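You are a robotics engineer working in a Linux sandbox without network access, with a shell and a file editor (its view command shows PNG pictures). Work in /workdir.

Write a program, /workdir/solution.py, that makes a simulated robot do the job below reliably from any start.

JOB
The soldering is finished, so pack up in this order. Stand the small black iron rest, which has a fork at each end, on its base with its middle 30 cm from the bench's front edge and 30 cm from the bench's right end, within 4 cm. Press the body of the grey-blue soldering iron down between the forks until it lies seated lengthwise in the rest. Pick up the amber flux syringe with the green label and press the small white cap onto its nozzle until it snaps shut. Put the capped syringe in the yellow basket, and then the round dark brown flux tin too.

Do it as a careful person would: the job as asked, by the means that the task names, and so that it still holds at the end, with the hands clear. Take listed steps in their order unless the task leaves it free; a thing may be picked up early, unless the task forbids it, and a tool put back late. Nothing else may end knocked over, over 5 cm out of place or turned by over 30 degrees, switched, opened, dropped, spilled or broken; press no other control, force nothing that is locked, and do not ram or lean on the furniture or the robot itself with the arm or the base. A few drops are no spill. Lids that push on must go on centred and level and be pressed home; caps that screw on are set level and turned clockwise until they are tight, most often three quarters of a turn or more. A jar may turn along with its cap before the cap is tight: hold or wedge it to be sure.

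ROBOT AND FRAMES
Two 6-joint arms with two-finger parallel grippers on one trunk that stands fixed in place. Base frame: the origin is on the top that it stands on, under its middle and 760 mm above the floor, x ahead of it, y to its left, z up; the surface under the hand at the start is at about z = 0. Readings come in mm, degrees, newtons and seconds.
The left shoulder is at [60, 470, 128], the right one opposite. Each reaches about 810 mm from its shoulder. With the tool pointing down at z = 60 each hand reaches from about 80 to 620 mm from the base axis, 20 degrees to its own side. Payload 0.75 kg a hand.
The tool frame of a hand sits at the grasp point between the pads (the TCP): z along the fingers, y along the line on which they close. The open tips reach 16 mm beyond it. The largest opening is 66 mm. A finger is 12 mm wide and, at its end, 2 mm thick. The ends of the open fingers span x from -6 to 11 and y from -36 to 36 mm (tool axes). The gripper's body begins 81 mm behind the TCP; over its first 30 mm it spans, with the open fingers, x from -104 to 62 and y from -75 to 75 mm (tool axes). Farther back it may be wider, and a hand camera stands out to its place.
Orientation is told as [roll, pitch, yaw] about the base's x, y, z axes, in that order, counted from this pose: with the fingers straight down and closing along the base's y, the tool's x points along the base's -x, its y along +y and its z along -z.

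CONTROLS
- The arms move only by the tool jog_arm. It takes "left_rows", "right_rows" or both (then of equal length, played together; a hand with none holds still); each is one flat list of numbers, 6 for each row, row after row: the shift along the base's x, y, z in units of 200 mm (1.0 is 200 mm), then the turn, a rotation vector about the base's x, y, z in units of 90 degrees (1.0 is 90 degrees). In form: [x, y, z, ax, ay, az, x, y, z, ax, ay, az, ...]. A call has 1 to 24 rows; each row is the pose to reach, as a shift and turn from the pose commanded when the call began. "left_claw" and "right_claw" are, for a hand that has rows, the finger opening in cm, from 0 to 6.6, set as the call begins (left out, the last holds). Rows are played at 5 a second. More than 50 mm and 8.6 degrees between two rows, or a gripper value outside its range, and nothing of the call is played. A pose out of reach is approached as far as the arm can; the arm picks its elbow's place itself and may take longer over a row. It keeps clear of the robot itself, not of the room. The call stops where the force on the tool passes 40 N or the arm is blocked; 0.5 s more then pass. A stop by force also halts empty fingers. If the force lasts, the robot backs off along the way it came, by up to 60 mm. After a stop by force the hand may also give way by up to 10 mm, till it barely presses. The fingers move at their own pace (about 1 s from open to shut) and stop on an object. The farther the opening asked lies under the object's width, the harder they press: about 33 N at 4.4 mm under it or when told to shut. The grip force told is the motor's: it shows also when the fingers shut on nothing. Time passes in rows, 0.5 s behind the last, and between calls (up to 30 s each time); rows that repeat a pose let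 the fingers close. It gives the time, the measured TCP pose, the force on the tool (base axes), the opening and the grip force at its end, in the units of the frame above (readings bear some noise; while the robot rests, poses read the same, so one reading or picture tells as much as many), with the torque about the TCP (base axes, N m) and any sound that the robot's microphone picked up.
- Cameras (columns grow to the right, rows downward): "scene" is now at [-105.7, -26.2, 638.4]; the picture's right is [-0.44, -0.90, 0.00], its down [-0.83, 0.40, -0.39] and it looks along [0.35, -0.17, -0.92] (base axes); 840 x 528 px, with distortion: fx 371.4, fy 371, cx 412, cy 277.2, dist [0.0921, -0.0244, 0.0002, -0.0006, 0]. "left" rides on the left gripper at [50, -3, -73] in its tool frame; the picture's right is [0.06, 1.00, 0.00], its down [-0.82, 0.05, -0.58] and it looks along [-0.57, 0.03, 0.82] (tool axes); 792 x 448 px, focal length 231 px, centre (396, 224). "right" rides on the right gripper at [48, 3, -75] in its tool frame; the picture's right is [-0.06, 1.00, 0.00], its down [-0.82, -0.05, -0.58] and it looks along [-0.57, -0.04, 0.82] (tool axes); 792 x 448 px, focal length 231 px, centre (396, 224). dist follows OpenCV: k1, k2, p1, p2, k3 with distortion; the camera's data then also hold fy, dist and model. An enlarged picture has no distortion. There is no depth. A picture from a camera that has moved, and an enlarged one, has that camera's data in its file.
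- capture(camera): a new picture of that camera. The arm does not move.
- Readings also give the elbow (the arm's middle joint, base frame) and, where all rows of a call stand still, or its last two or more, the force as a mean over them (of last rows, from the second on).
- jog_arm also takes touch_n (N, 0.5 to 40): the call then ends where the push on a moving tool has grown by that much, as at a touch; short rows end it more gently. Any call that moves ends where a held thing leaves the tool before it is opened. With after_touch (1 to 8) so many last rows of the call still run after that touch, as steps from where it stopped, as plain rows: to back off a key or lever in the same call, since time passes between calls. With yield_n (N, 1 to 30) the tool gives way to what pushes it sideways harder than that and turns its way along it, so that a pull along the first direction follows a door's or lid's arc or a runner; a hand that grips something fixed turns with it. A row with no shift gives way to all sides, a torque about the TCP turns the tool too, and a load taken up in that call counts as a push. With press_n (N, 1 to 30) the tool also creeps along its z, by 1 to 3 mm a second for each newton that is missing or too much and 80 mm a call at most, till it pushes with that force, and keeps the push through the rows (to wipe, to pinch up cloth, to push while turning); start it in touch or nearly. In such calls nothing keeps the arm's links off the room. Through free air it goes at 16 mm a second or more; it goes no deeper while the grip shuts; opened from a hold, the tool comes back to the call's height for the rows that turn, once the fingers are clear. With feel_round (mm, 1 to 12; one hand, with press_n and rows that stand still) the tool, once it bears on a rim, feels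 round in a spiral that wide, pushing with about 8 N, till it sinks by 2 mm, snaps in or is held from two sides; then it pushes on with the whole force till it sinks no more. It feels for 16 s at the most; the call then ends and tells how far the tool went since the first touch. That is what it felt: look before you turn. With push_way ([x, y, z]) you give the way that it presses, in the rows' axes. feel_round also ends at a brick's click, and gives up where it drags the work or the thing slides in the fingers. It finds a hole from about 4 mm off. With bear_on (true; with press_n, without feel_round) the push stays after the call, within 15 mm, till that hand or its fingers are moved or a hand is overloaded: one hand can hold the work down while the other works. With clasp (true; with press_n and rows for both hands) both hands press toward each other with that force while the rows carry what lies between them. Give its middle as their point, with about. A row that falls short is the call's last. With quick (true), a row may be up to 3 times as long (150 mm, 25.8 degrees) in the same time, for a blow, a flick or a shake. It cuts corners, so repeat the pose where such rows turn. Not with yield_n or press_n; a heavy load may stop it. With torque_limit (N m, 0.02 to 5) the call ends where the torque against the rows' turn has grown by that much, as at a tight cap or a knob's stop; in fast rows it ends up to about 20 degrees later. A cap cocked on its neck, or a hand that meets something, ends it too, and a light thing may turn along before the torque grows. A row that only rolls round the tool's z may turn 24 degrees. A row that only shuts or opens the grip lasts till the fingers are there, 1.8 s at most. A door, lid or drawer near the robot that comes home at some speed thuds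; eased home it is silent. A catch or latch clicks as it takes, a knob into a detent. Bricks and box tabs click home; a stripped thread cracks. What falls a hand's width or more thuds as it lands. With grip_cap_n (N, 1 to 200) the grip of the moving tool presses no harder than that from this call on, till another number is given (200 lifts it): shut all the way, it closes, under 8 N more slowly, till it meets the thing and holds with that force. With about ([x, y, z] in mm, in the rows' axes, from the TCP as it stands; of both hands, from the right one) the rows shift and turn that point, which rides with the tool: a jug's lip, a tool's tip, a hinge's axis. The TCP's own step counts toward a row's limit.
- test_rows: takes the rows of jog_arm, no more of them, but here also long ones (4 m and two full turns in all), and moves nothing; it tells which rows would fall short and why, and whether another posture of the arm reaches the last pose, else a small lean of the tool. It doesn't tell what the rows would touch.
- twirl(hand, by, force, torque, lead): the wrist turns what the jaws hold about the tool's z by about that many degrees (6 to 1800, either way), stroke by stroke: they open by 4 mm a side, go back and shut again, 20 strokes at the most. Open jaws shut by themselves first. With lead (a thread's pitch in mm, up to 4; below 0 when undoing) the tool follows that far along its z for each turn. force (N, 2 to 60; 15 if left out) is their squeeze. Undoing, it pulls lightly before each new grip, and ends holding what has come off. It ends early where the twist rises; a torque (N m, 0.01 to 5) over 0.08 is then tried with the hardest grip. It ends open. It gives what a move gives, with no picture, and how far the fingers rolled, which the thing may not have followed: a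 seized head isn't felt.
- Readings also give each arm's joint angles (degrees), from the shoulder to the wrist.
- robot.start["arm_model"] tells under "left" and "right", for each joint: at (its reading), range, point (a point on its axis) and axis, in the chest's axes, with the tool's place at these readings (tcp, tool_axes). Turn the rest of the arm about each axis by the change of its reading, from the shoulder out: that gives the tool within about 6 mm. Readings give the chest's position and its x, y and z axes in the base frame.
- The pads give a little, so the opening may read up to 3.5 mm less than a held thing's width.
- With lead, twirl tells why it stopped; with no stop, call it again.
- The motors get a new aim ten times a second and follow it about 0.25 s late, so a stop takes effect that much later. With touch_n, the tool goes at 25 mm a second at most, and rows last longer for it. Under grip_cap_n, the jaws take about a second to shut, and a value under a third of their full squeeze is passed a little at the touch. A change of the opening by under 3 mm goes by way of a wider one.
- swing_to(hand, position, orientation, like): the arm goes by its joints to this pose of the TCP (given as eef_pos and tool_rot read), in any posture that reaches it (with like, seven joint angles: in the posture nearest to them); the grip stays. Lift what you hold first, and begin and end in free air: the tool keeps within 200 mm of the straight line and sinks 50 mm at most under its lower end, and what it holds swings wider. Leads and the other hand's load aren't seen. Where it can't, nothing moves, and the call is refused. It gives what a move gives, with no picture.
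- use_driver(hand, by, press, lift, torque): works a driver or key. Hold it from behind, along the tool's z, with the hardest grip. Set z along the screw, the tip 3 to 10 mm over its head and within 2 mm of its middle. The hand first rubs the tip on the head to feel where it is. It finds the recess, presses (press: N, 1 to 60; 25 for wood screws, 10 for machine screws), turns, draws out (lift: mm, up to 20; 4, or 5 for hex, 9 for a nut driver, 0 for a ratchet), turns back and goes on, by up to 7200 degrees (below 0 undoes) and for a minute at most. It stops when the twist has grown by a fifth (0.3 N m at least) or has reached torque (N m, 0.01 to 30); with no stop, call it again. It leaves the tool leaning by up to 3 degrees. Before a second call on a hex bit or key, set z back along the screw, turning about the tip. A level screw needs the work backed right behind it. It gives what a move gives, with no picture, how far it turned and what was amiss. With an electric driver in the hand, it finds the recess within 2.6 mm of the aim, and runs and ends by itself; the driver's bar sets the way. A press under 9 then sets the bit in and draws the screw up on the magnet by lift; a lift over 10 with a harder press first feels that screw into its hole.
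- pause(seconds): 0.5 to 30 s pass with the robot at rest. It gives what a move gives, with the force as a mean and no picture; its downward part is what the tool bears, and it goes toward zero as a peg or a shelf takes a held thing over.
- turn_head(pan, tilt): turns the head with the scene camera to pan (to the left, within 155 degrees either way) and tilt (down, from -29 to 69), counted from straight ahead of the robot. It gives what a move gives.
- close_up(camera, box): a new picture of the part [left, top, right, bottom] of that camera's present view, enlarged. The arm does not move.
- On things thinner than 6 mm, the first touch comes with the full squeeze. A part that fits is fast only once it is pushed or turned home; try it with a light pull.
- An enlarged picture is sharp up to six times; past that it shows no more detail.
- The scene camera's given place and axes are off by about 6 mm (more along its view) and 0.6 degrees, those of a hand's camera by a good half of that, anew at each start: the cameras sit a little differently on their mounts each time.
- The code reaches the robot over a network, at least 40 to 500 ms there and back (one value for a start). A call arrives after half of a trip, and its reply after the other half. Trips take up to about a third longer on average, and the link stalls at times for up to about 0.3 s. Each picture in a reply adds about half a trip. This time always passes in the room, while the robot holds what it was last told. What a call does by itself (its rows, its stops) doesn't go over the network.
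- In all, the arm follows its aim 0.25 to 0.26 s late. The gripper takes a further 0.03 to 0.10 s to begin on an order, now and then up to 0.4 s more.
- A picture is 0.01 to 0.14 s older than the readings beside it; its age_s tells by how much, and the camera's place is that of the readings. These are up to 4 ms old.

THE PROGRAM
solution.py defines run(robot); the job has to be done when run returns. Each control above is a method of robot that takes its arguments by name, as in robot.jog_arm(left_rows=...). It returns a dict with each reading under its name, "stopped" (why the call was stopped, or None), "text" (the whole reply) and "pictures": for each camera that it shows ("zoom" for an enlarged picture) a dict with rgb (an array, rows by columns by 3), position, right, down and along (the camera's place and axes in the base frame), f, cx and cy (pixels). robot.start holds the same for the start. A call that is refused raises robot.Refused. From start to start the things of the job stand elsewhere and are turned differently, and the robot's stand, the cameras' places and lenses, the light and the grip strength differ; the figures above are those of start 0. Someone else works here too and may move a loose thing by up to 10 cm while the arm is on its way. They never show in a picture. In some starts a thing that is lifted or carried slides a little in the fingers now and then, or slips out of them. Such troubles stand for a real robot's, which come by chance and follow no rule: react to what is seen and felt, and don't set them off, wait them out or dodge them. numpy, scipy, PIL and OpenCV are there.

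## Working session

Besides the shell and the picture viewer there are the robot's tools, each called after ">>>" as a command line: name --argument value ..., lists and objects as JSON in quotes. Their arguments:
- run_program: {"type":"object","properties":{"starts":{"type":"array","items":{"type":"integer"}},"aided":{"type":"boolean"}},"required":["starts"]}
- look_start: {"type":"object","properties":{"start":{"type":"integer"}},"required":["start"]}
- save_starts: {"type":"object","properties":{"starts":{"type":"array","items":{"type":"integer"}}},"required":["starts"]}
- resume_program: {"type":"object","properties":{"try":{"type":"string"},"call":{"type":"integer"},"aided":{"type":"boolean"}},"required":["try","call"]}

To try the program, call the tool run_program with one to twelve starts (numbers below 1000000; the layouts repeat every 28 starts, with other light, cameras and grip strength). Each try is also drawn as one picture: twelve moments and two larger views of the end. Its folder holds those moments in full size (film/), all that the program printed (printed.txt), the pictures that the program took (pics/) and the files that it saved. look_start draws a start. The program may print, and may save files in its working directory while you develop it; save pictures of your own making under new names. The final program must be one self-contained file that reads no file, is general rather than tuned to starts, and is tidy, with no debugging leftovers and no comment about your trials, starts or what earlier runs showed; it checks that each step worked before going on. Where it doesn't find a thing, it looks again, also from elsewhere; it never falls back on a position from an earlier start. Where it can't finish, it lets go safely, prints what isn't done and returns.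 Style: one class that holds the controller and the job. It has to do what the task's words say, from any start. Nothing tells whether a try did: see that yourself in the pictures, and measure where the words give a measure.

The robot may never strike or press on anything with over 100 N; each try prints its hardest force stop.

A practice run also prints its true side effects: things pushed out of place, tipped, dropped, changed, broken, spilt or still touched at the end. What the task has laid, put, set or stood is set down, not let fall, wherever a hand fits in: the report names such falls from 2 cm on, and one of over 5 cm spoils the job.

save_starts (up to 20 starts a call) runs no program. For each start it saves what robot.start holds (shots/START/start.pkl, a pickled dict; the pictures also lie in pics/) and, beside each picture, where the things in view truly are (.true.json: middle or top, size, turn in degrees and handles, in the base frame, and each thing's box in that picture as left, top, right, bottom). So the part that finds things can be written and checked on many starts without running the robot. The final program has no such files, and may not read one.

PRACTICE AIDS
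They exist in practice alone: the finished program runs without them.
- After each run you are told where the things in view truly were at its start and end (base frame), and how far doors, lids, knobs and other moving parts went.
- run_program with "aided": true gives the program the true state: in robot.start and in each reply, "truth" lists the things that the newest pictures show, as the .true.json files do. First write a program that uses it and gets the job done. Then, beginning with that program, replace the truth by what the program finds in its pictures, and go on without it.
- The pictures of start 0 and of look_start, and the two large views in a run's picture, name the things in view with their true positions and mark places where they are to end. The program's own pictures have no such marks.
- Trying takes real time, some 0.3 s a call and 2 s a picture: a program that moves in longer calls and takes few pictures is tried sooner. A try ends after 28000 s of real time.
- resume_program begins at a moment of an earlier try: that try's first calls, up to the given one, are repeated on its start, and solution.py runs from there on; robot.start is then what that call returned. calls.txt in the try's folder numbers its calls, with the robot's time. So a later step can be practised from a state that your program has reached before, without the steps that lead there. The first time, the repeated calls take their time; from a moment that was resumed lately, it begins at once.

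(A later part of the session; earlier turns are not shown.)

```bash
cd /workdir; ls; wc -l src/*.py
```

```text
__pycache__
build.sh
dev
mont.py
old
pics
runs
shots
solution.py
src
start0
tab.py
  132 src/p0.py
  224 src/p1.py
  282 src/p2.py
  185 src/p3.py
  251 src/p4.py
  208 src/p5.py
  373 src/p6.py
    4 src/p7.py
 1659 total
```

```bash
cd /workdir; cat src/p0*.py src/p1*.py src/p2*.py
```

```text
"""Pack up the soldering bench: rest, iron, capped syringe and flux tin.

The head camera is calibrated on the wood grain of the bench, which also gives a map of that grain.
Each hand camera is calibrated on its own fingers and finds its place on the map, which corrects the
motor readings. Things are found by colour and measured by fitting their outlines. Units are mm and
degrees; a pose is a 4 x 4 matrix in the base frame; a hand's pose is that of the point between its
fingertips.
"""
import re
from functools import lru_cache
from itertools import product

import cv2
import numpy as np
from numpy.linalg import inv, norm
from scipy.ndimage import grey_dilation
from scipy.optimize import least_squares
from scipy.spatial import ConvexHull
from scipy.spatial.transform import Rotation

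SIDE = {'right': 1, 'left': -1}
SHOULDER = {hand: np.array([60.0, -470.0 * side, 128.2]) for hand, side in SIDE.items()}
UPPER_ARM = np.array([60.0, 0.0, 300.0])
FOREARM = 300.0
WRIST_TO_TCP = 200.0
TCP_TO_TIPS = np.array([3.3, 0.0, 17.0])
JOINT_LOW = np.array([-170, -100, 22, -170, 15, -170])
JOINT_HIGH = np.array([170, 67, 174, 170, 122, 170])
JOINT_MARGIN = np.array([12, 12, 36, 12, 12, 12])
# How far an arm's model may be off: six joint angles, three shifts of its base and two tilts.
ARM_DOUBT = np.array([1.5, 0.7, 0.7, 4, 1.5, 3, 5, 5, 3, 0.4, 0.4])
STIFFNESS = np.array([1.0, 3.8, 5.5, 1.4, 1.2, 0.2])  # N m for each degree that a command leads its joint
ROW_UNITS = np.array([200, 200, 200, 90, 90, 90])

MAP_CORNER = np.array([-260, -720])
MAP_SIZE = (780, 1140)
SURVEY_VIEWS = ((80, 69), (35, 42), (-40, 42), (-80, 69), (0, 69))
SEARCH_VIEWS = ((0, 69), (-70, 69), (70, 69))

RIM_HEIGHT = 94
PILE_HEIGHT = RIM_HEIGHT + 20  # allowed for broad things that lie across the basket's rim; slim ones get half
ROUND = ('cap', 'tin')

# Tones relative to the bench's wood: the usual value and the tolerance.
COLOURS = {
    'wood': ((-0.1, 0.06, 0.0), (0.6, 0.18, 0.035)),
    'black': ((-0.15, -0.25, 0.03), (0.45, 0.13, 0.035)),
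    'blue': ((-0.1, -0.55, 0.02), (1.3, 0.17, 0.05)),
    'amber': ((0.25, 0.48, 0.18), (0.6, 0.27, 0.09)),
    'green': ((0.0, -0.35, 0.18), (0.8, 0.2, 0.09)),
    'white': ((0.95, -0.26, 0.03), (0.45, 0.15, 0.05)),
    'brown': ((-0.15, -0.04, 0.052), (0.7, 0.14, 0.03)),
    'yellow': ((0.2, 1.6, 0.9), (1.2, 1.6, 0.75)),
}
# How a thing looks from above: the heights of its origin and of its top, the radius of its corners, the
# least score of a match, and its patches of colour, each as (colour, least x, greatest x, half width).
LOOKS = {
    'basket': (0, RIM_HEIGHT, 38, 0.25, [('yellow', -119, 119, 66)]),
    'syringe': (9, 10, 0, 0.4, [('amber', -36, -15, 9), ('green', -15, 21, 9), ('amber', 21, 36, 9),
                                ('white', 36, 43, 6)]),
    'rest': (0, 8, 5, 0.35, [('black', -56, 56, 23)]),
    'iron': (8.5, 11, 4, 0.5, [('blue', -58, 58, 11)]),
    'tin': (5, 7, 27, 0.33, [('brown', -27, 27, 27)]),
    'cap': (6, 7, 7, 0.5, [('white', -7, 7, 7)]),
}
# The share of a thing's outline that has to lie on edges for the thing to count as seen, from afar and from close by.
FAR_FIT = {'basket': 0.35, 'syringe': 0.4, 'rest': 0.45, 'iron': 0.42, 'tin': 0.5, 'cap': 0.62}
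NEAR_FIT = {'basket': 0.35, 'syringe': 0.42, 'rest': 0.5, 'iron': 0.5, 'tin': 0.45, 'cap': 0.56}

# Where the fingertips take a thing off the bench, in its own frame: the choices of x, the z, and the choices of yaw.
GRIPS = {
    'rest': ((34, -46), 6.5, (90, 270)),
    'iron': ((9,), -5.5, (0, 180)),
    'syringe': ((0,), -5.5, (0, 180)),
    'cap': ((0,), -3.5, range(0, 360, 15)),
    'tin': ((0,), -3.8, range(0, 360, 15)),
}
# Further choices for a thing that lies awkwardly: of sideways lean, of shift along the thing, and of lift.
SPARE_GRIPS = {
    'rest': ((0, 12, -12, 18, -18, 24, -24), (0,), (0, 4)),
    'iron': ((0, 12, -12, 18, -18, 24, -24), (0, -15, 20, -28, 40, -60), (0, 4)),
    'syringe': ((0, 12, -12), (0, -15, 15, -28, 28), (0, 2)),
    'cap': ((0,), (0,), (0, 4)),
    'tin': ((0,), (0,), (0, 4)),
}
WIDTH = {'rest': 8, 'iron': 20, 'syringe': 18, 'cap': 13, 'tin': 53}
OPENING = {'rest': 28, 'iron': 33, 'syringe': 36, 'cap': 33, 'tin': 66}
IRON_HEIGHT = 17
TIN_THICKNESS = 10

REST_GOAL = (300, 300, 0)  # from the bench's front right corner
IRON_SEAT = (-21, 0, 26.5)  # in the rest's frame
CAP_SEAT = (49, 0, 0)  # in the syringe's frame

PLAY = 20
RELEASE = 7
HOVER = 45
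CARRY = 22
SAFE_GAP = 15
WALL_GAP = 5
PILE_GAP = 10
TURNS = sorted(range(-165, 181, 15), key=abs)
ROUNDS = 16


class PackUp:
    """The controller and the job."""

    def __init__(self, robot):
        self.robot = robot
        self.state = dict(robot.start)
        self.random = np.random.default_rng(0)
        self.shapes = self.make_shapes()
        self.fence = self.skin(self.shapes['fence'])
        self.mount = {camera: np.eye(4) for camera in ('scene', *SIDE)}
        self.arm_error = {hand: np.zeros_like(ARM_DOUBT) for hand in SIDE}
        self.arm_covariance = {hand: np.diag(ARM_DOUBT ** 2) for hand in SIDE}
        self.lead = {hand: np.zeros(6) for hand in SIDE}
        self.retreat = {}
        self.barred = []
        self.loads = {hand: {} for hand in SIDE}
        self.gripped = {}
        self.dropped = set()
        self.rolls = dict.fromkeys(LOOKS, 0)
        self.sightings = {}
        self.places = {'robot': np.eye(4)}
        self.cells = np.dstack([*(np.indices(MAP_SIZE) + MAP_CORNER[:, None, None]), np.zeros(MAP_SIZE)])
        self.bare = np.zeros(MAP_SIZE, np.uint8)
        self.grain = self.wood = self.corner = self.pile = self.yellow = self.cap_sound = None
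        self.surveyed = self.capped = self.cap_fell = False
        self.stowed = {}

    # ------------------------------------------------------------------ geometry

    @staticmethod
    def frame(shift=(0, 0, 0), turn=(0, 0, 0)):
        """The pose with this position and rotation vector."""
        pose = np.eye(4)
        pose[:3, :3] = cv2.Rodrigues(np.radians(np.asarray(turn, float)))[0]
        pose[:3, 3] = shift
        return pose

    @staticmethod
    def apply(pose, points):
        return np.asarray(points, float) @ pose[:3, :3].T + pose[:3, 3]

    @staticmethod
    def step_to(start, end):
        """The shift and the rotation vector, in base axes, that lead from one pose to another."""
        turn = Rotation.from_matrix(end[:3, :3] @ start[:3, :3].T).as_rotvec(degrees=True)
        return np.r_[end[:3, 3] - start[:3, 3], turn]

    @staticmethod
    def heading(pose):
        return np.degrees(np.arctan2(pose[1, 0], pose[0, 0]))

    def stepped(self, pose, step):
        result = self.frame(turn=step[3:]) @ pose
        result[:3, 3] = pose[:3, 3] + step[:3]
        return result

    def raised(self, pose, height):
        return self.frame((0, 0, height)) @ pose

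    def backed(self, pose):
        return pose @ self.frame((0, 0, -HOVER))

    def pointing_down(self, point, yaw, pitch=0):
        """A hand pose with its x axis (the camera's side) toward yaw, leaning to that side by pitch."""
        return self.frame(point, (0, 0, yaw)) @ self.frame(turn=(0, pitch, 0)) @ self.frame(turn=(180, 0, 0))

    def standing(self, point, yaw):
        """The pose of the syringe as it stands on its flange, under a point."""
        return self.frame((*point[:2], 43), (0, 0, yaw)) @ self.frame(turn=(0, -90, 0))

    # ------------------------------------------------------------------ shapes, as lists of convex parts

    @staticmethod
    def part(points):
        hull = ConvexHull(points)
        return {'points': hull.points, 'faces': hull.simplices, 'planes': np.unique(hull.equations.round(5), axis=0)}

    def moved(self, pose, parts):
        return [{'points': self.apply(pose, part['points']), 'faces': part['faces'],
                 'planes': part['planes'] @ inv(pose)}
                for part in parts]

    def box(self, xs, ys, zs):
        return self.part(list(product(xs, ys, zs)))

    def slab(self, *levels):
        """A part through level rounded rectangles, each as (z, half length, half width, corner radius)."""
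        arc = np.radians(np.linspace(0, 90, 7))
        return self.part([(sx * (length - radius + radius * np.cos(a)), sy * (width - radius + radius * np.sin(a)), z)
                          for z, length, width, radius in levels for sx, sy, a in product((1, -1), (1, -1), arc)])

    def disc(self, *levels):
        """A part that is round about z, through (z, radius) levels."""
        return self.slab(*[(z, radius, radius, radius) for z, radius in levels])

    def rod(self, *sections, widen=1.0):
        """A part that is round about x, through (x, radius) sections."""
        return self.part([(x, widen * radius * np.cos(a), radius * np.sin(a))
                          for x, radius in sections for a in np.radians(np.arange(0, 360, 15))])

    def make_shapes(self):
        forks = [self.box(xs, ys, zs) for xs in ((30, 38), (-50, -42))
                 for ys, zs in (((-12, 12), (4, 18)), ((12, 17), (4, 28)), ((-17, -12), (4, 28)))]
        mast = [self.disc((0, 50), (65, 50)), self.disc((65, 35), (100, 35)),
                *self.moved(self.frame((0, 0, 80), (0, -17.4, 0)), [self.disc((0, 18), (480, 18))])]
        base = [self.disc((0, 102), (5, 102)), self.disc((5, 70), (85, 70)), self.disc((85, 42), (150, 42)),
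                self.box((-198, -60), (-50, 50), (0, 70))]
        guarded = [self.disc((0, 115), (90, 115)), self.disc((90, 70), (150, 70)),
                   self.box((-210, 0), (-70, 70), (0, 103))]
        feet = [self.frame((x, y, 0)) for x, y, _ in SHOULDER.values()]
        return {
            'robot': mast + [part for foot in feet for part in self.moved(foot, base)],
            'fence': [self.box((-400, -60), (-1, 1), (195, 260)),
                      *(part for foot in feet for part in self.moved(foot, guarded))],
            'forearm': [self.box((-22, 22), (-46, 46), (0, FOREARM + 20))],
            'wrist': [self.box((-25, 19), (-75, 75), (-130, -92)), self.box((19, 60), (-14, 14), (-128, -88)),
                      self.box((-108, -25), (-24, 24), (-175, -113)), self.box((-45, 35), (-40, 40), (-217, -120))],
            'rest': [self.slab((0, 56, 22, 5), (4, 56, 22, 5)), *forks],
            'iron': [self.slab((-8.5, 56, 8.2, 3), (-6.7, 57.7, 10, 4), (6.7, 57.7, 10, 4), (8.5, 56, 8.2, 3)),
                     self.rod((57.8, 7), (69, 4)), self.rod((69, 2.6), (105, 2.6), (117.3, 0.3))],
            'syringe': [self.rod((-43, 9), (-37, 9), widen=4 / 3), self.rod((-37, 9), (-15, 9)),
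                        self.rod((-15, 9), (21, 9)), self.rod((21, 9), (36, 9)), self.rod((36, 8.6), (43, 5))],
            'cap': [self.disc((-6, 5.65), (-5, 6.2), (5, 6.2), (6, 5.65))],
            'tin': [self.disc((-5, 26), (4, 26)), self.disc((4, 25.6), (5, 25.6))],
            'hollow': [self.slab((4, 91, 31, 24), (86, 110, 56, 30), (PILE_HEIGHT, 111, 57, 30))],
            'long walls': [self.part([(x, side * y, z) for x in (-100, 100)
                                      for y, z in ((33, 0), (57, RIM_HEIGHT), (66, RIM_HEIGHT))])
                           for side in (1, -1)],
            'basket': [self.slab((0, 98, 40, 32), (85, 112, 58, 30)),
                       self.slab((RIM_HEIGHT - 0.1, 111, 57, 31), (RIM_HEIGHT, 111, 57, 31)),
                       self.slab((85, 117, 66, 37), (RIM_HEIGHT, 117, 66, 37))],
        }

    def roll_shape(self, name, roll):
        """Roll a thing about the x axis of its frame."""
        self.shapes[name] = self.moved(self.frame(turn=(roll, 0, 0)), self.shapes[name])
        self.rolls[name] = (self.rolls[name] + roll) % 360

    @lru_cache(maxsize=32)
    def fingers(self, opening):
        """Both fingers, through sections given as (z, least x, greatest x, inner y, outer y)."""
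        tip, knee, root = (0, -4.7, 4.7, 0, 0.4), (-45, -19.6, 12.6, 3.7, 23), (-70, -28, 23, 6, 27.3)
        slide = (-90, -24, 18, 7, 27.3)
        return [self.part([(x, side * (opening / 2 + y), z) for z, *span in pair for x in span[:2] for y in span[2:]])
                for pair in ((tip, knee), (knee, root, slide)) for side in (1, -1)]

    def scenery(self, *skip):
        """The pose and the parts of everything known, but for the things and hands to skip."""
        items = [(pose, self.shapes[name]) for name, pose in self.places.items() if name not in skip]
        for hand in (hand for hand in SIDE if hand not in skip):
            items.append((self.pose(hand), self.fingers(self.opening(hand))))
            items += [(self.held(hand, name), self.shapes[name]) for name in self.loads[hand] if name not in skip]
        return items

    def skin(self, parts):
        """Points spread over the parts' surfaces, about 4 mm apart."""
        for part in (part for part in parts if 'skin' not in part):
            corners = part['points'][part['faces']]
            areas = norm(np.cross(corners[:, 1] - corners[:, 0], corners[:, 2] - corners[:, 0]), axis=1) / 2
            faces = self.random.choice(corners, int(areas.sum() / 16), p=areas / areas.sum())
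            weights = self.random.dirichlet((1, 1, 1), len(faces))
            part['skin'] = np.vstack([part['points'], np.einsum('ij,ijk->ik', weights, faces)])
        return np.vstack([part['skin'] for part in parts])

    @staticmethod
    def outside(part, points):
        """How far each point lies outside a part."""
        return (points @ part['planes'][:, :3].T + part['planes'][:, 3]).max(-1)

    def gap(self, pose, parts, points):
        """The least distance between the parts and the points, counted up to 30 mm."""
        points, least = self.apply(inv(pose), points), 30
        for part in parts:
            near = points
            for axis, (low, high) in enumerate(zip(part['points'].min(0) - least, part['points'].max(0) + least)):
                near = near[(near[:, axis] > low) & (near[:, axis] < high)]
            least = self.outside(part, near).min(initial=least)
        return least

    # ------------------------------------------------------------------ kinematics

    def links(self, hand, joints):
        """Poses of the forearm (at the elbow) and of the hand."""
        side = SIDE[hand]
        upper = self.frame(SHOULDER[hand], (0, 0, side * joints[0])) @ self.frame(turn=(0, joints[1], 0))
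        fore = upper @ self.frame(UPPER_ARM, (0, joints[2], 0)) @ self.frame(turn=(0, 0, side * joints[3]))
        wrist = fore @ self.frame((0, 0, FOREARM), (0, joints[4], 0)) @ self.frame(turn=(0, 0, side * joints[5]))
        return fore, wrist @ self.frame(TCP_TO_TIPS + (0, 0, WRIST_TO_TCP))

    def solve(self, hand, pose):
        """Joint angles for a hand pose, with the elbow up; the arm is stretched if it is too far."""
        side = SIDE[hand]
        x, y, z = self.apply(pose, -TCP_TO_TIPS - (0, 0, WRIST_TO_TCP)) - SHOULDER[hand]
        reach, upper = norm((x, y, z)), norm(UPPER_ARM)
        crank = np.arctan2(UPPER_ARM[0], UPPER_ARM[2])
< truncated lines 301-376 >
... camera):
        return self.make_view(camera, self.call('capture', camera=camera)['pictures'][camera])

    def close_up(self, view, point, radius):
        """An enlarged picture of the ball round a point, by the camera that has just taken the view."""
        middle = self.project(view, point)
        half = max(radius * view['focal'][0] / self.apply(inv(view['pose']), point)[2], view['rgb'].shape[0] / 12)
        size = view['rgb'].shape[1::-1]
        middle = np.clip(middle, 0, size)
        box = np.clip([middle - half, middle + half], 0, size).round().astype(int).ravel().tolist()
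        return self.make_view(view['camera'], self.call('close_up', camera=view['camera'], box=box)['pictures']['zoom'])

    def look_round(self, pan, tilt):
        if norm(np.subtract(self.state['head pan, tilt'], (pan, tilt))) > 1:
            self.call('turn_head', pan=pan, tilt=tilt)
        return self.capture('scene')

    def project(self, view, points):
        local = self.apply(inv(view['pose']), points)
        flat = local[..., :2] / np.maximum(local[..., 2:], 1)
        if view['dist'] is not None:
            k1, k2, p1, p2, k3 = view['dist']
            square = np.minimum((flat ** 2).sum(-1, keepdims=True), 3)
            flat = (flat * (1 + square * (k1 + square * (k2 + square * k3)) + 2 * (flat @ (p2, p1))[..., None])
                    + square * (p2, p1))
        return flat * view['focal'] + view['centre']

    @staticmethod
    def within(view, pixels):
        return ((pixels > 2) & (pixels < np.subtract(view['rgb'].shape[1::-1], 3))).all(-1)

    @staticmethod
    def sample(image, pixels):
        return cv2.remap(image, pixels.astype(np.float32), None, cv2.INTER_LINEAR, borderMode=cv2.BORDER_REPLICATE)

    @staticmethod
    def blur(image, sigma):
        return cv2.GaussianBlur(np.asarray(image, np.float32), (0, 0), sigma)

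    @staticmethod
    def tones(rgb):
        """Brightness, warmth and greenness, on a logarithmic scale."""
        red, green, blue = np.moveaxis(np.log(rgb + 10), -1, 0)
        return np.stack([(red + green + blue) / 3, red - blue, green - (red + blue) / 2], -1)

    def from_above(self, view, cells, screens=()):
        """The view's colours at a grid of points, and which of them it shows beside the screening things."""
        pixels = self.project(view, cells)
        free = np.ones(view['rgb'].shape[:2], np.uint8)
        for pose, parts in screens:
            for part in parts:
                points = self.apply(pose, part['points'])
                if self.apply(inv(view['pose']), points)[:, 2].min() > 1:
                    cv2.fillConvexPoly(free, cv2.convexHull(self.project(view, points).astype(np.int32)), 0)
        free = cv2.erode(free, np.ones((9, 9)))
        return self.sample(view['rgb'], pixels), self.within(view, pixels) & (self.sample(free, pixels) > 0)

    @staticmethod
    def window(point, radius):
        """The slices of the map that lie round a point."""
        middle = np.round(point[:2] - MAP_CORNER).astype(int)
        return tuple(slice(np.clip(m - radius, 0, size - 1), max(m + radius, 1)) for m, size in zip(middle, MAP_SIZE))

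    # ------------------------------------------------------------------ calibration on the wood grain

    def usual_tones(self, rgb, mask):
        return np.median(self.tones(self.blur(rgb, 1.2))[mask], axis=0) if mask.any() else 0

    def grain_of(self, view, cells, likely):
        """The wood's pattern at a grid of points on the bench, and where it is seen; 'likely' marks mostly wood."""
        rgb, shown = self.from_above(view, cells, self.scenery())
        tones = self.tones(self.blur(rgb, 1.2)) - self.usual_tones(rgb, likely & shown)
        usual, tolerance = COLOURS['wood']
        wood = shown & (abs(tones - usual) < tolerance).all(-1)
        wood = cv2.erode(cv2.medianBlur(wood.astype(np.uint8), 5), np.ones((5, 5)))

        def smooth(image, sigma):
            return self.blur(image * wood, sigma) / (self.blur(wood, sigma) + 1e-4)

        pattern = tones[..., 0] - smooth(tones[..., 0], 6)
        return (wood * pattern / np.sqrt(smooth(pattern ** 2, 8) + 2e-5)).astype(np.float32), wood > 0

    @staticmethod
    def match_grain(cells, pattern, reference, shared, reach, stride):
        """Patches of one pattern: their places, their places in the other, and how sure each axis is."""
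        half, found = 17, []
        cover = cv2.blur(shared.astype(np.float32), (2 * half + 1, 2 * half + 1))
        edge = half + reach
        for i, j in product(*(range(edge, size - edge, stride) for size in shared.shape)):
            if cover[i, j] < 0.7:
                continue
            scores = cv2.matchTemplate(reference[i - edge:i + edge + 1, j - edge:j + edge + 1],
                                       pattern[i - half:i + half + 1, j - half:j + half + 1], cv2.TM_CCORR_NORMED)
            _, best, _, (b, a) = cv2.minMaxLoc(scores)
            if best > 0.5 and 0 < a < 2 * reach and 0 < b < 2 * reach:
                before, after = scores[(a - 1, a), (b, b - 1)], scores[(a + 1, a), (b, b + 1)]
                sharpness = 2 * best - before - after + 1e-6
                shift = np.subtract((a, b), reach) + (after - before) / (2 * sharpness)
                found.append([cells[i, j], cells[i, j] + (*shift, 0), (*np.sqrt(sharpness * 10), 0)])
        return np.reshape(found, (-1, 3, 3)).transpose(1, 0, 2)

    @staticmethod
    def on_bench(pose, rays):
        """Where rays, given in the frame of a camera with this pose, meet the bench."""
        rays = rays @ pose[:3, :3].T
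        return pose[:3, 3] - rays * pose[2, 3] / rays[:, 2:]

    def calibrate_head(self):
        """Find the head camera's mount that makes its views of the bench agree, and map the grain."""
        views = [self.look_round(*head) for head in SURVEY_VIEWS]
        beside_mast = (abs(self.cells[..., 0] - 30) < 70) & (abs(abs(self.cells[..., 1]) - 200) < 120)
        mount = np.zeros(6)

        def disagreement(guess):
            poses = [view['told'] @ self.frame(guess[:3], guess[3:]) for view in views]
            gaps = [((self.on_bench(pose, rays) - self.on_bench(poses[-1], others)) * weights).ravel()
                    for pose, (rays, others, weights) in zip(poses, pairs)]
            return np.concatenate([*gaps, guess / (25, 25, 40, 3, 3, 3)])

        for reach, scales in ((36, (8, 2, 0.5)), (5, (0.2,)), (0, ())):
            for view in views:
                view['pose'] = view['told'] @ self.frame(mount[:3], mount[3:])
            patterns, woods = zip(*(self.grain_of(view, self.cells, beside_mast) for view in views))
            pairs = []
            for view, pattern, wood in zip(views[:-1] if reach else (), patterns, woods):
                here, there, weights = self.match_grain(self.cells, pattern, patterns[-1], wood & woods[-1], reach, 18)
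                pairs.append((self.apply(inv(view['pose']), here), self.apply(inv(views[-1]['pose']), there), weights))
            for scale in scales:
                mount = least_squares(disagreement, mount, loss='cauchy', f_scale=scale).x
        self.mount['scene'] = self.frame(mount[:3], mount[3:])
        self.wood = np.any(woods, axis=0)
        self.grain = (np.sum(patterns, axis=0) / np.maximum(np.sum(woods, axis=0), 1)).astype(np.float32)

    def register(self, view):
        """Correct an arm's model by the grain in its hand's view, as a Kalman filter; note if that worked."""
        hand = view['camera']
        known, mounted = self.arm_error[hand], view['told'] @ self.mount[hand]
        prior = np.linalg.cholesky(inv(self.arm_covariance[hand] + np.diag(0.08 * ARM_DOUBT) ** 2)).T
        window = self.window(view['pose'][:3, 3], 330)
        cells = self.cells[window]

        def gaps(error):
            return (self.on_bench(self.correction(hand, error) @ mounted, rays) - there) * weights

        def misfit(error, scale):
            off = gaps(error)
            off /= 0.3 * np.hypot(1, norm(off, axis=1, keepdims=True) / scale)
            return np.r_[off.ravel(), prior @ (error - known)]

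        for reach, scales in ((14, (6, 2)) if known.any() else (40, (20, 6, 2)), (6, (1,)), (4, (0.5,))):
            pattern, wood = self.grain_of(self.corrected(view), cells, self.wood[window])
            shared = wood & self.wood[window]
            here, there, weights = self.match_grain(cells, pattern, self.grain[window], shared, reach, 13)
            rays = self.apply(inv(view['pose']), here)
            for scale in scales:
                solution = least_squares(misfit, self.arm_error[hand], args=(scale,))
                self.arm_error[hand] = solution.x
        view['placed'] = sum(norm(gaps(solution.x), axis=1) < 0.5) >= max(25, 0.6 * len(rays))
        if view['placed']:
            self.arm_covariance[hand] = inv(solution.jac.T @ solution.jac)
        else:
            self.arm_error[hand] = known
        self.corrected(view)

    def look(self, hand):
        view = self.capture(hand)
        self.register(view)
        return view

    def calibrate_hand(self, view):
        """Find a hand camera's mount from the fingers in its view, then the arm's errors."""
        hand = view['camera']
        told = self.reading(hand)
        fingers = self.fingers(self.opening(hand))
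        seen, quality = told, 0
        for spread in ((5, 5, 7, 0, 0, 0), (2, 2, 2, 0.2, 0.2, 0.2)):
            seen, quality = self.fit(fingers[:2], seen, [{**view, 'pose': view['told']}], spread, [(seen, fingers[2:])])
        if quality > 0.6:
            self.mount[hand] = inv(view['told']) @ told @ inv(seen) @ view['told']
            self.register(view)

    # ------------------------------------------------------------------ fitting outlines

    def hidden(self, eye, points, pose, part, margin):
        """Which points have a convex part, grown by margin, between them and the eye."""
        planes, local = part['planes'], inv(pose)
        start = self.apply(local, eye) @ planes[:, :3].T + planes[:, 3] - margin
        end = self.apply(local, points) @ planes[:, :3].T + planes[:, 3] - margin
        crossing = start / np.where(start == end, 1e-9, start - end)
        enters = np.where(end <= start, crossing, 0).max(1).clip(0)
        return enters < np.where(end > start, crossing, 1).min(1).clip(None, 1)

    def outline(self, parts, pose, view, screens):
        """Points on the visible outlines of the parts, and the outlines' normals in the picture."""
        points, normals = [], []
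        spacing = norm(np.ptp(np.vstack([part['points'] for part in parts]), axis=0)) ** 0.5 / 7
        for part in parts:
            corners = self.apply(pose, part['points'])
            ring = corners[cv2.convexHull(self.project(view, corners).astype(np.float32), returnPoints=False).ravel()]
            ring = np.vstack([ring, ring[0]])
            run = np.r_[0, np.cumsum(norm(np.diff(ring, axis=0), axis=1))]
            marks = np.arange(spacing / 2, run[-1], spacing)
            points.append(np.column_stack([np.interp(marks, run, column) for column in ring.T]))
            along = np.diff(self.project(view, ring), axis=0)[np.searchsorted(run, marks) - 1]
            normals.append(along[:, ::-1] * (1, -1) / (norm(along, axis=1, keepdims=True) + 1e-9))
        points, normals = np.vstack(points), np.vstack(normals)
        visible = self.within(view, self.project(view, points))
        for place, screen, margin in [(pose, parts, -0.2), *((*screen, 0.7) for screen in screens)]:
            for part in screen:
                visible &= ~self.hidden(view['pose'][:3, 3], points, place, part, margin)
        return points[visible], normals[visible]

    def edge_profiles(self, points, normals, pose, view, reach, tolerance):
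        """For each outline point: how edge-like the view is along its normal, and how a change of pose moves it."""
        scale = view['focal'][0] / np.median(self.apply(inv(view['pose']), points)[:, 2])
        step = max(0.5, 0.12 * scale)
        count = int(min(reach * scale / step, 300)) + 6
        pixels = self.project(view, points)
        lines = pixels[:, None] + normals[:, None] * step * np.arange(-count, count + 1)[:, None]
        sideways = normals[:, None, ::-1] * (2 * step, -2 * step)
        image = self.blur(view['rgb'], 1.2 * step)
        tones = self.tones(np.mean([self.sample(image, lines + k * sideways) for k in (-1, 0, 1)], axis=0))
        change = np.pad(norm((tones[:, 4:] - tones[:, :-4]) * (1, 1.25, 2.5), axis=2), ((0, 0), (2, 2)))
        peaks = (change >= cv2.dilate(change, np.ones((1, 5)))) * change ** 3 / (change ** 3 + 0.09 ** 3)
        width = max(tolerance * scale / step, 1.8)
        profiles = np.max([np.roll(peaks, k, axis=1) * np.exp(-0.5 * (k / width) ** 2)
                           for k in range(-int(2.5 * width), int(2.5 * width) + 1)], axis=0)
        profiles[:, (0, -1)] = 0
        local = self.apply(inv(pose), points)
        slopes = [((self.project(view, self.apply(pose @ self.frame(d[:3], d[3:]), local)) - pixels) * normals).sum(1)
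                  for d in np.eye(6) * 0.1]
        return profiles.astype(np.float32), np.array(slopes) / (0.1 * step)

    def fit(self, parts, pose, views, spread, screens):
        """The pose near a guess at which the parts' outlines lie on edges, and the share of them that does.

        The spread tells how far the guess may be off, as shifts and turns along the guess's own axes.
        """
        guess, spread, total, quality = pose, np.array(spread, float), np.zeros(6), 0.0
        for share, tolerance in ((1, 1.0), (0.4, 0.6), (0.15, 0.4)):
            reach = 3 + 3 * share * spread.max()
            outlines = [self.outline(parts, pose, view, screens) for view in views]
            evidence = [self.edge_profiles(points, normals, pose, view, reach, tolerance)
                        for view, (points, normals) in zip(views, outlines) if len(points)]
            count = sum(len(profiles) for profiles, _ in evidence)
            if count < 12:
                return guess, 0.0
            mean, scatter = np.zeros(6), np.diag(spread * share)
            for _ in range(7):
                tries = mean + self.random.normal(size=(1200, len(scatter))) @ scatter
                scores = sum(self.sample(profiles, np.dstack(np.broadcast_arrays(
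                    tries @ slopes + profiles.shape[1] // 2, np.arange(len(profiles))))).sum(1)
                    for profiles, slopes in evidence) / count
                best = np.argsort(0.004 * (((total + tries) / (spread + 1e-9)) ** 2).sum(1) - scores)[:40]
                mean, quality = tries[best[:5]].mean(0), scores[best[0]]
                scatter = (tries[best] - mean) / np.sqrt(len(best))
            total += mean
            pose = guess @ self.frame(total[:3], total[3:])
        return pose, float(quality)

    @staticmethod
    def best(fits):
        return max(fits, key=lambda found: found[1])
```

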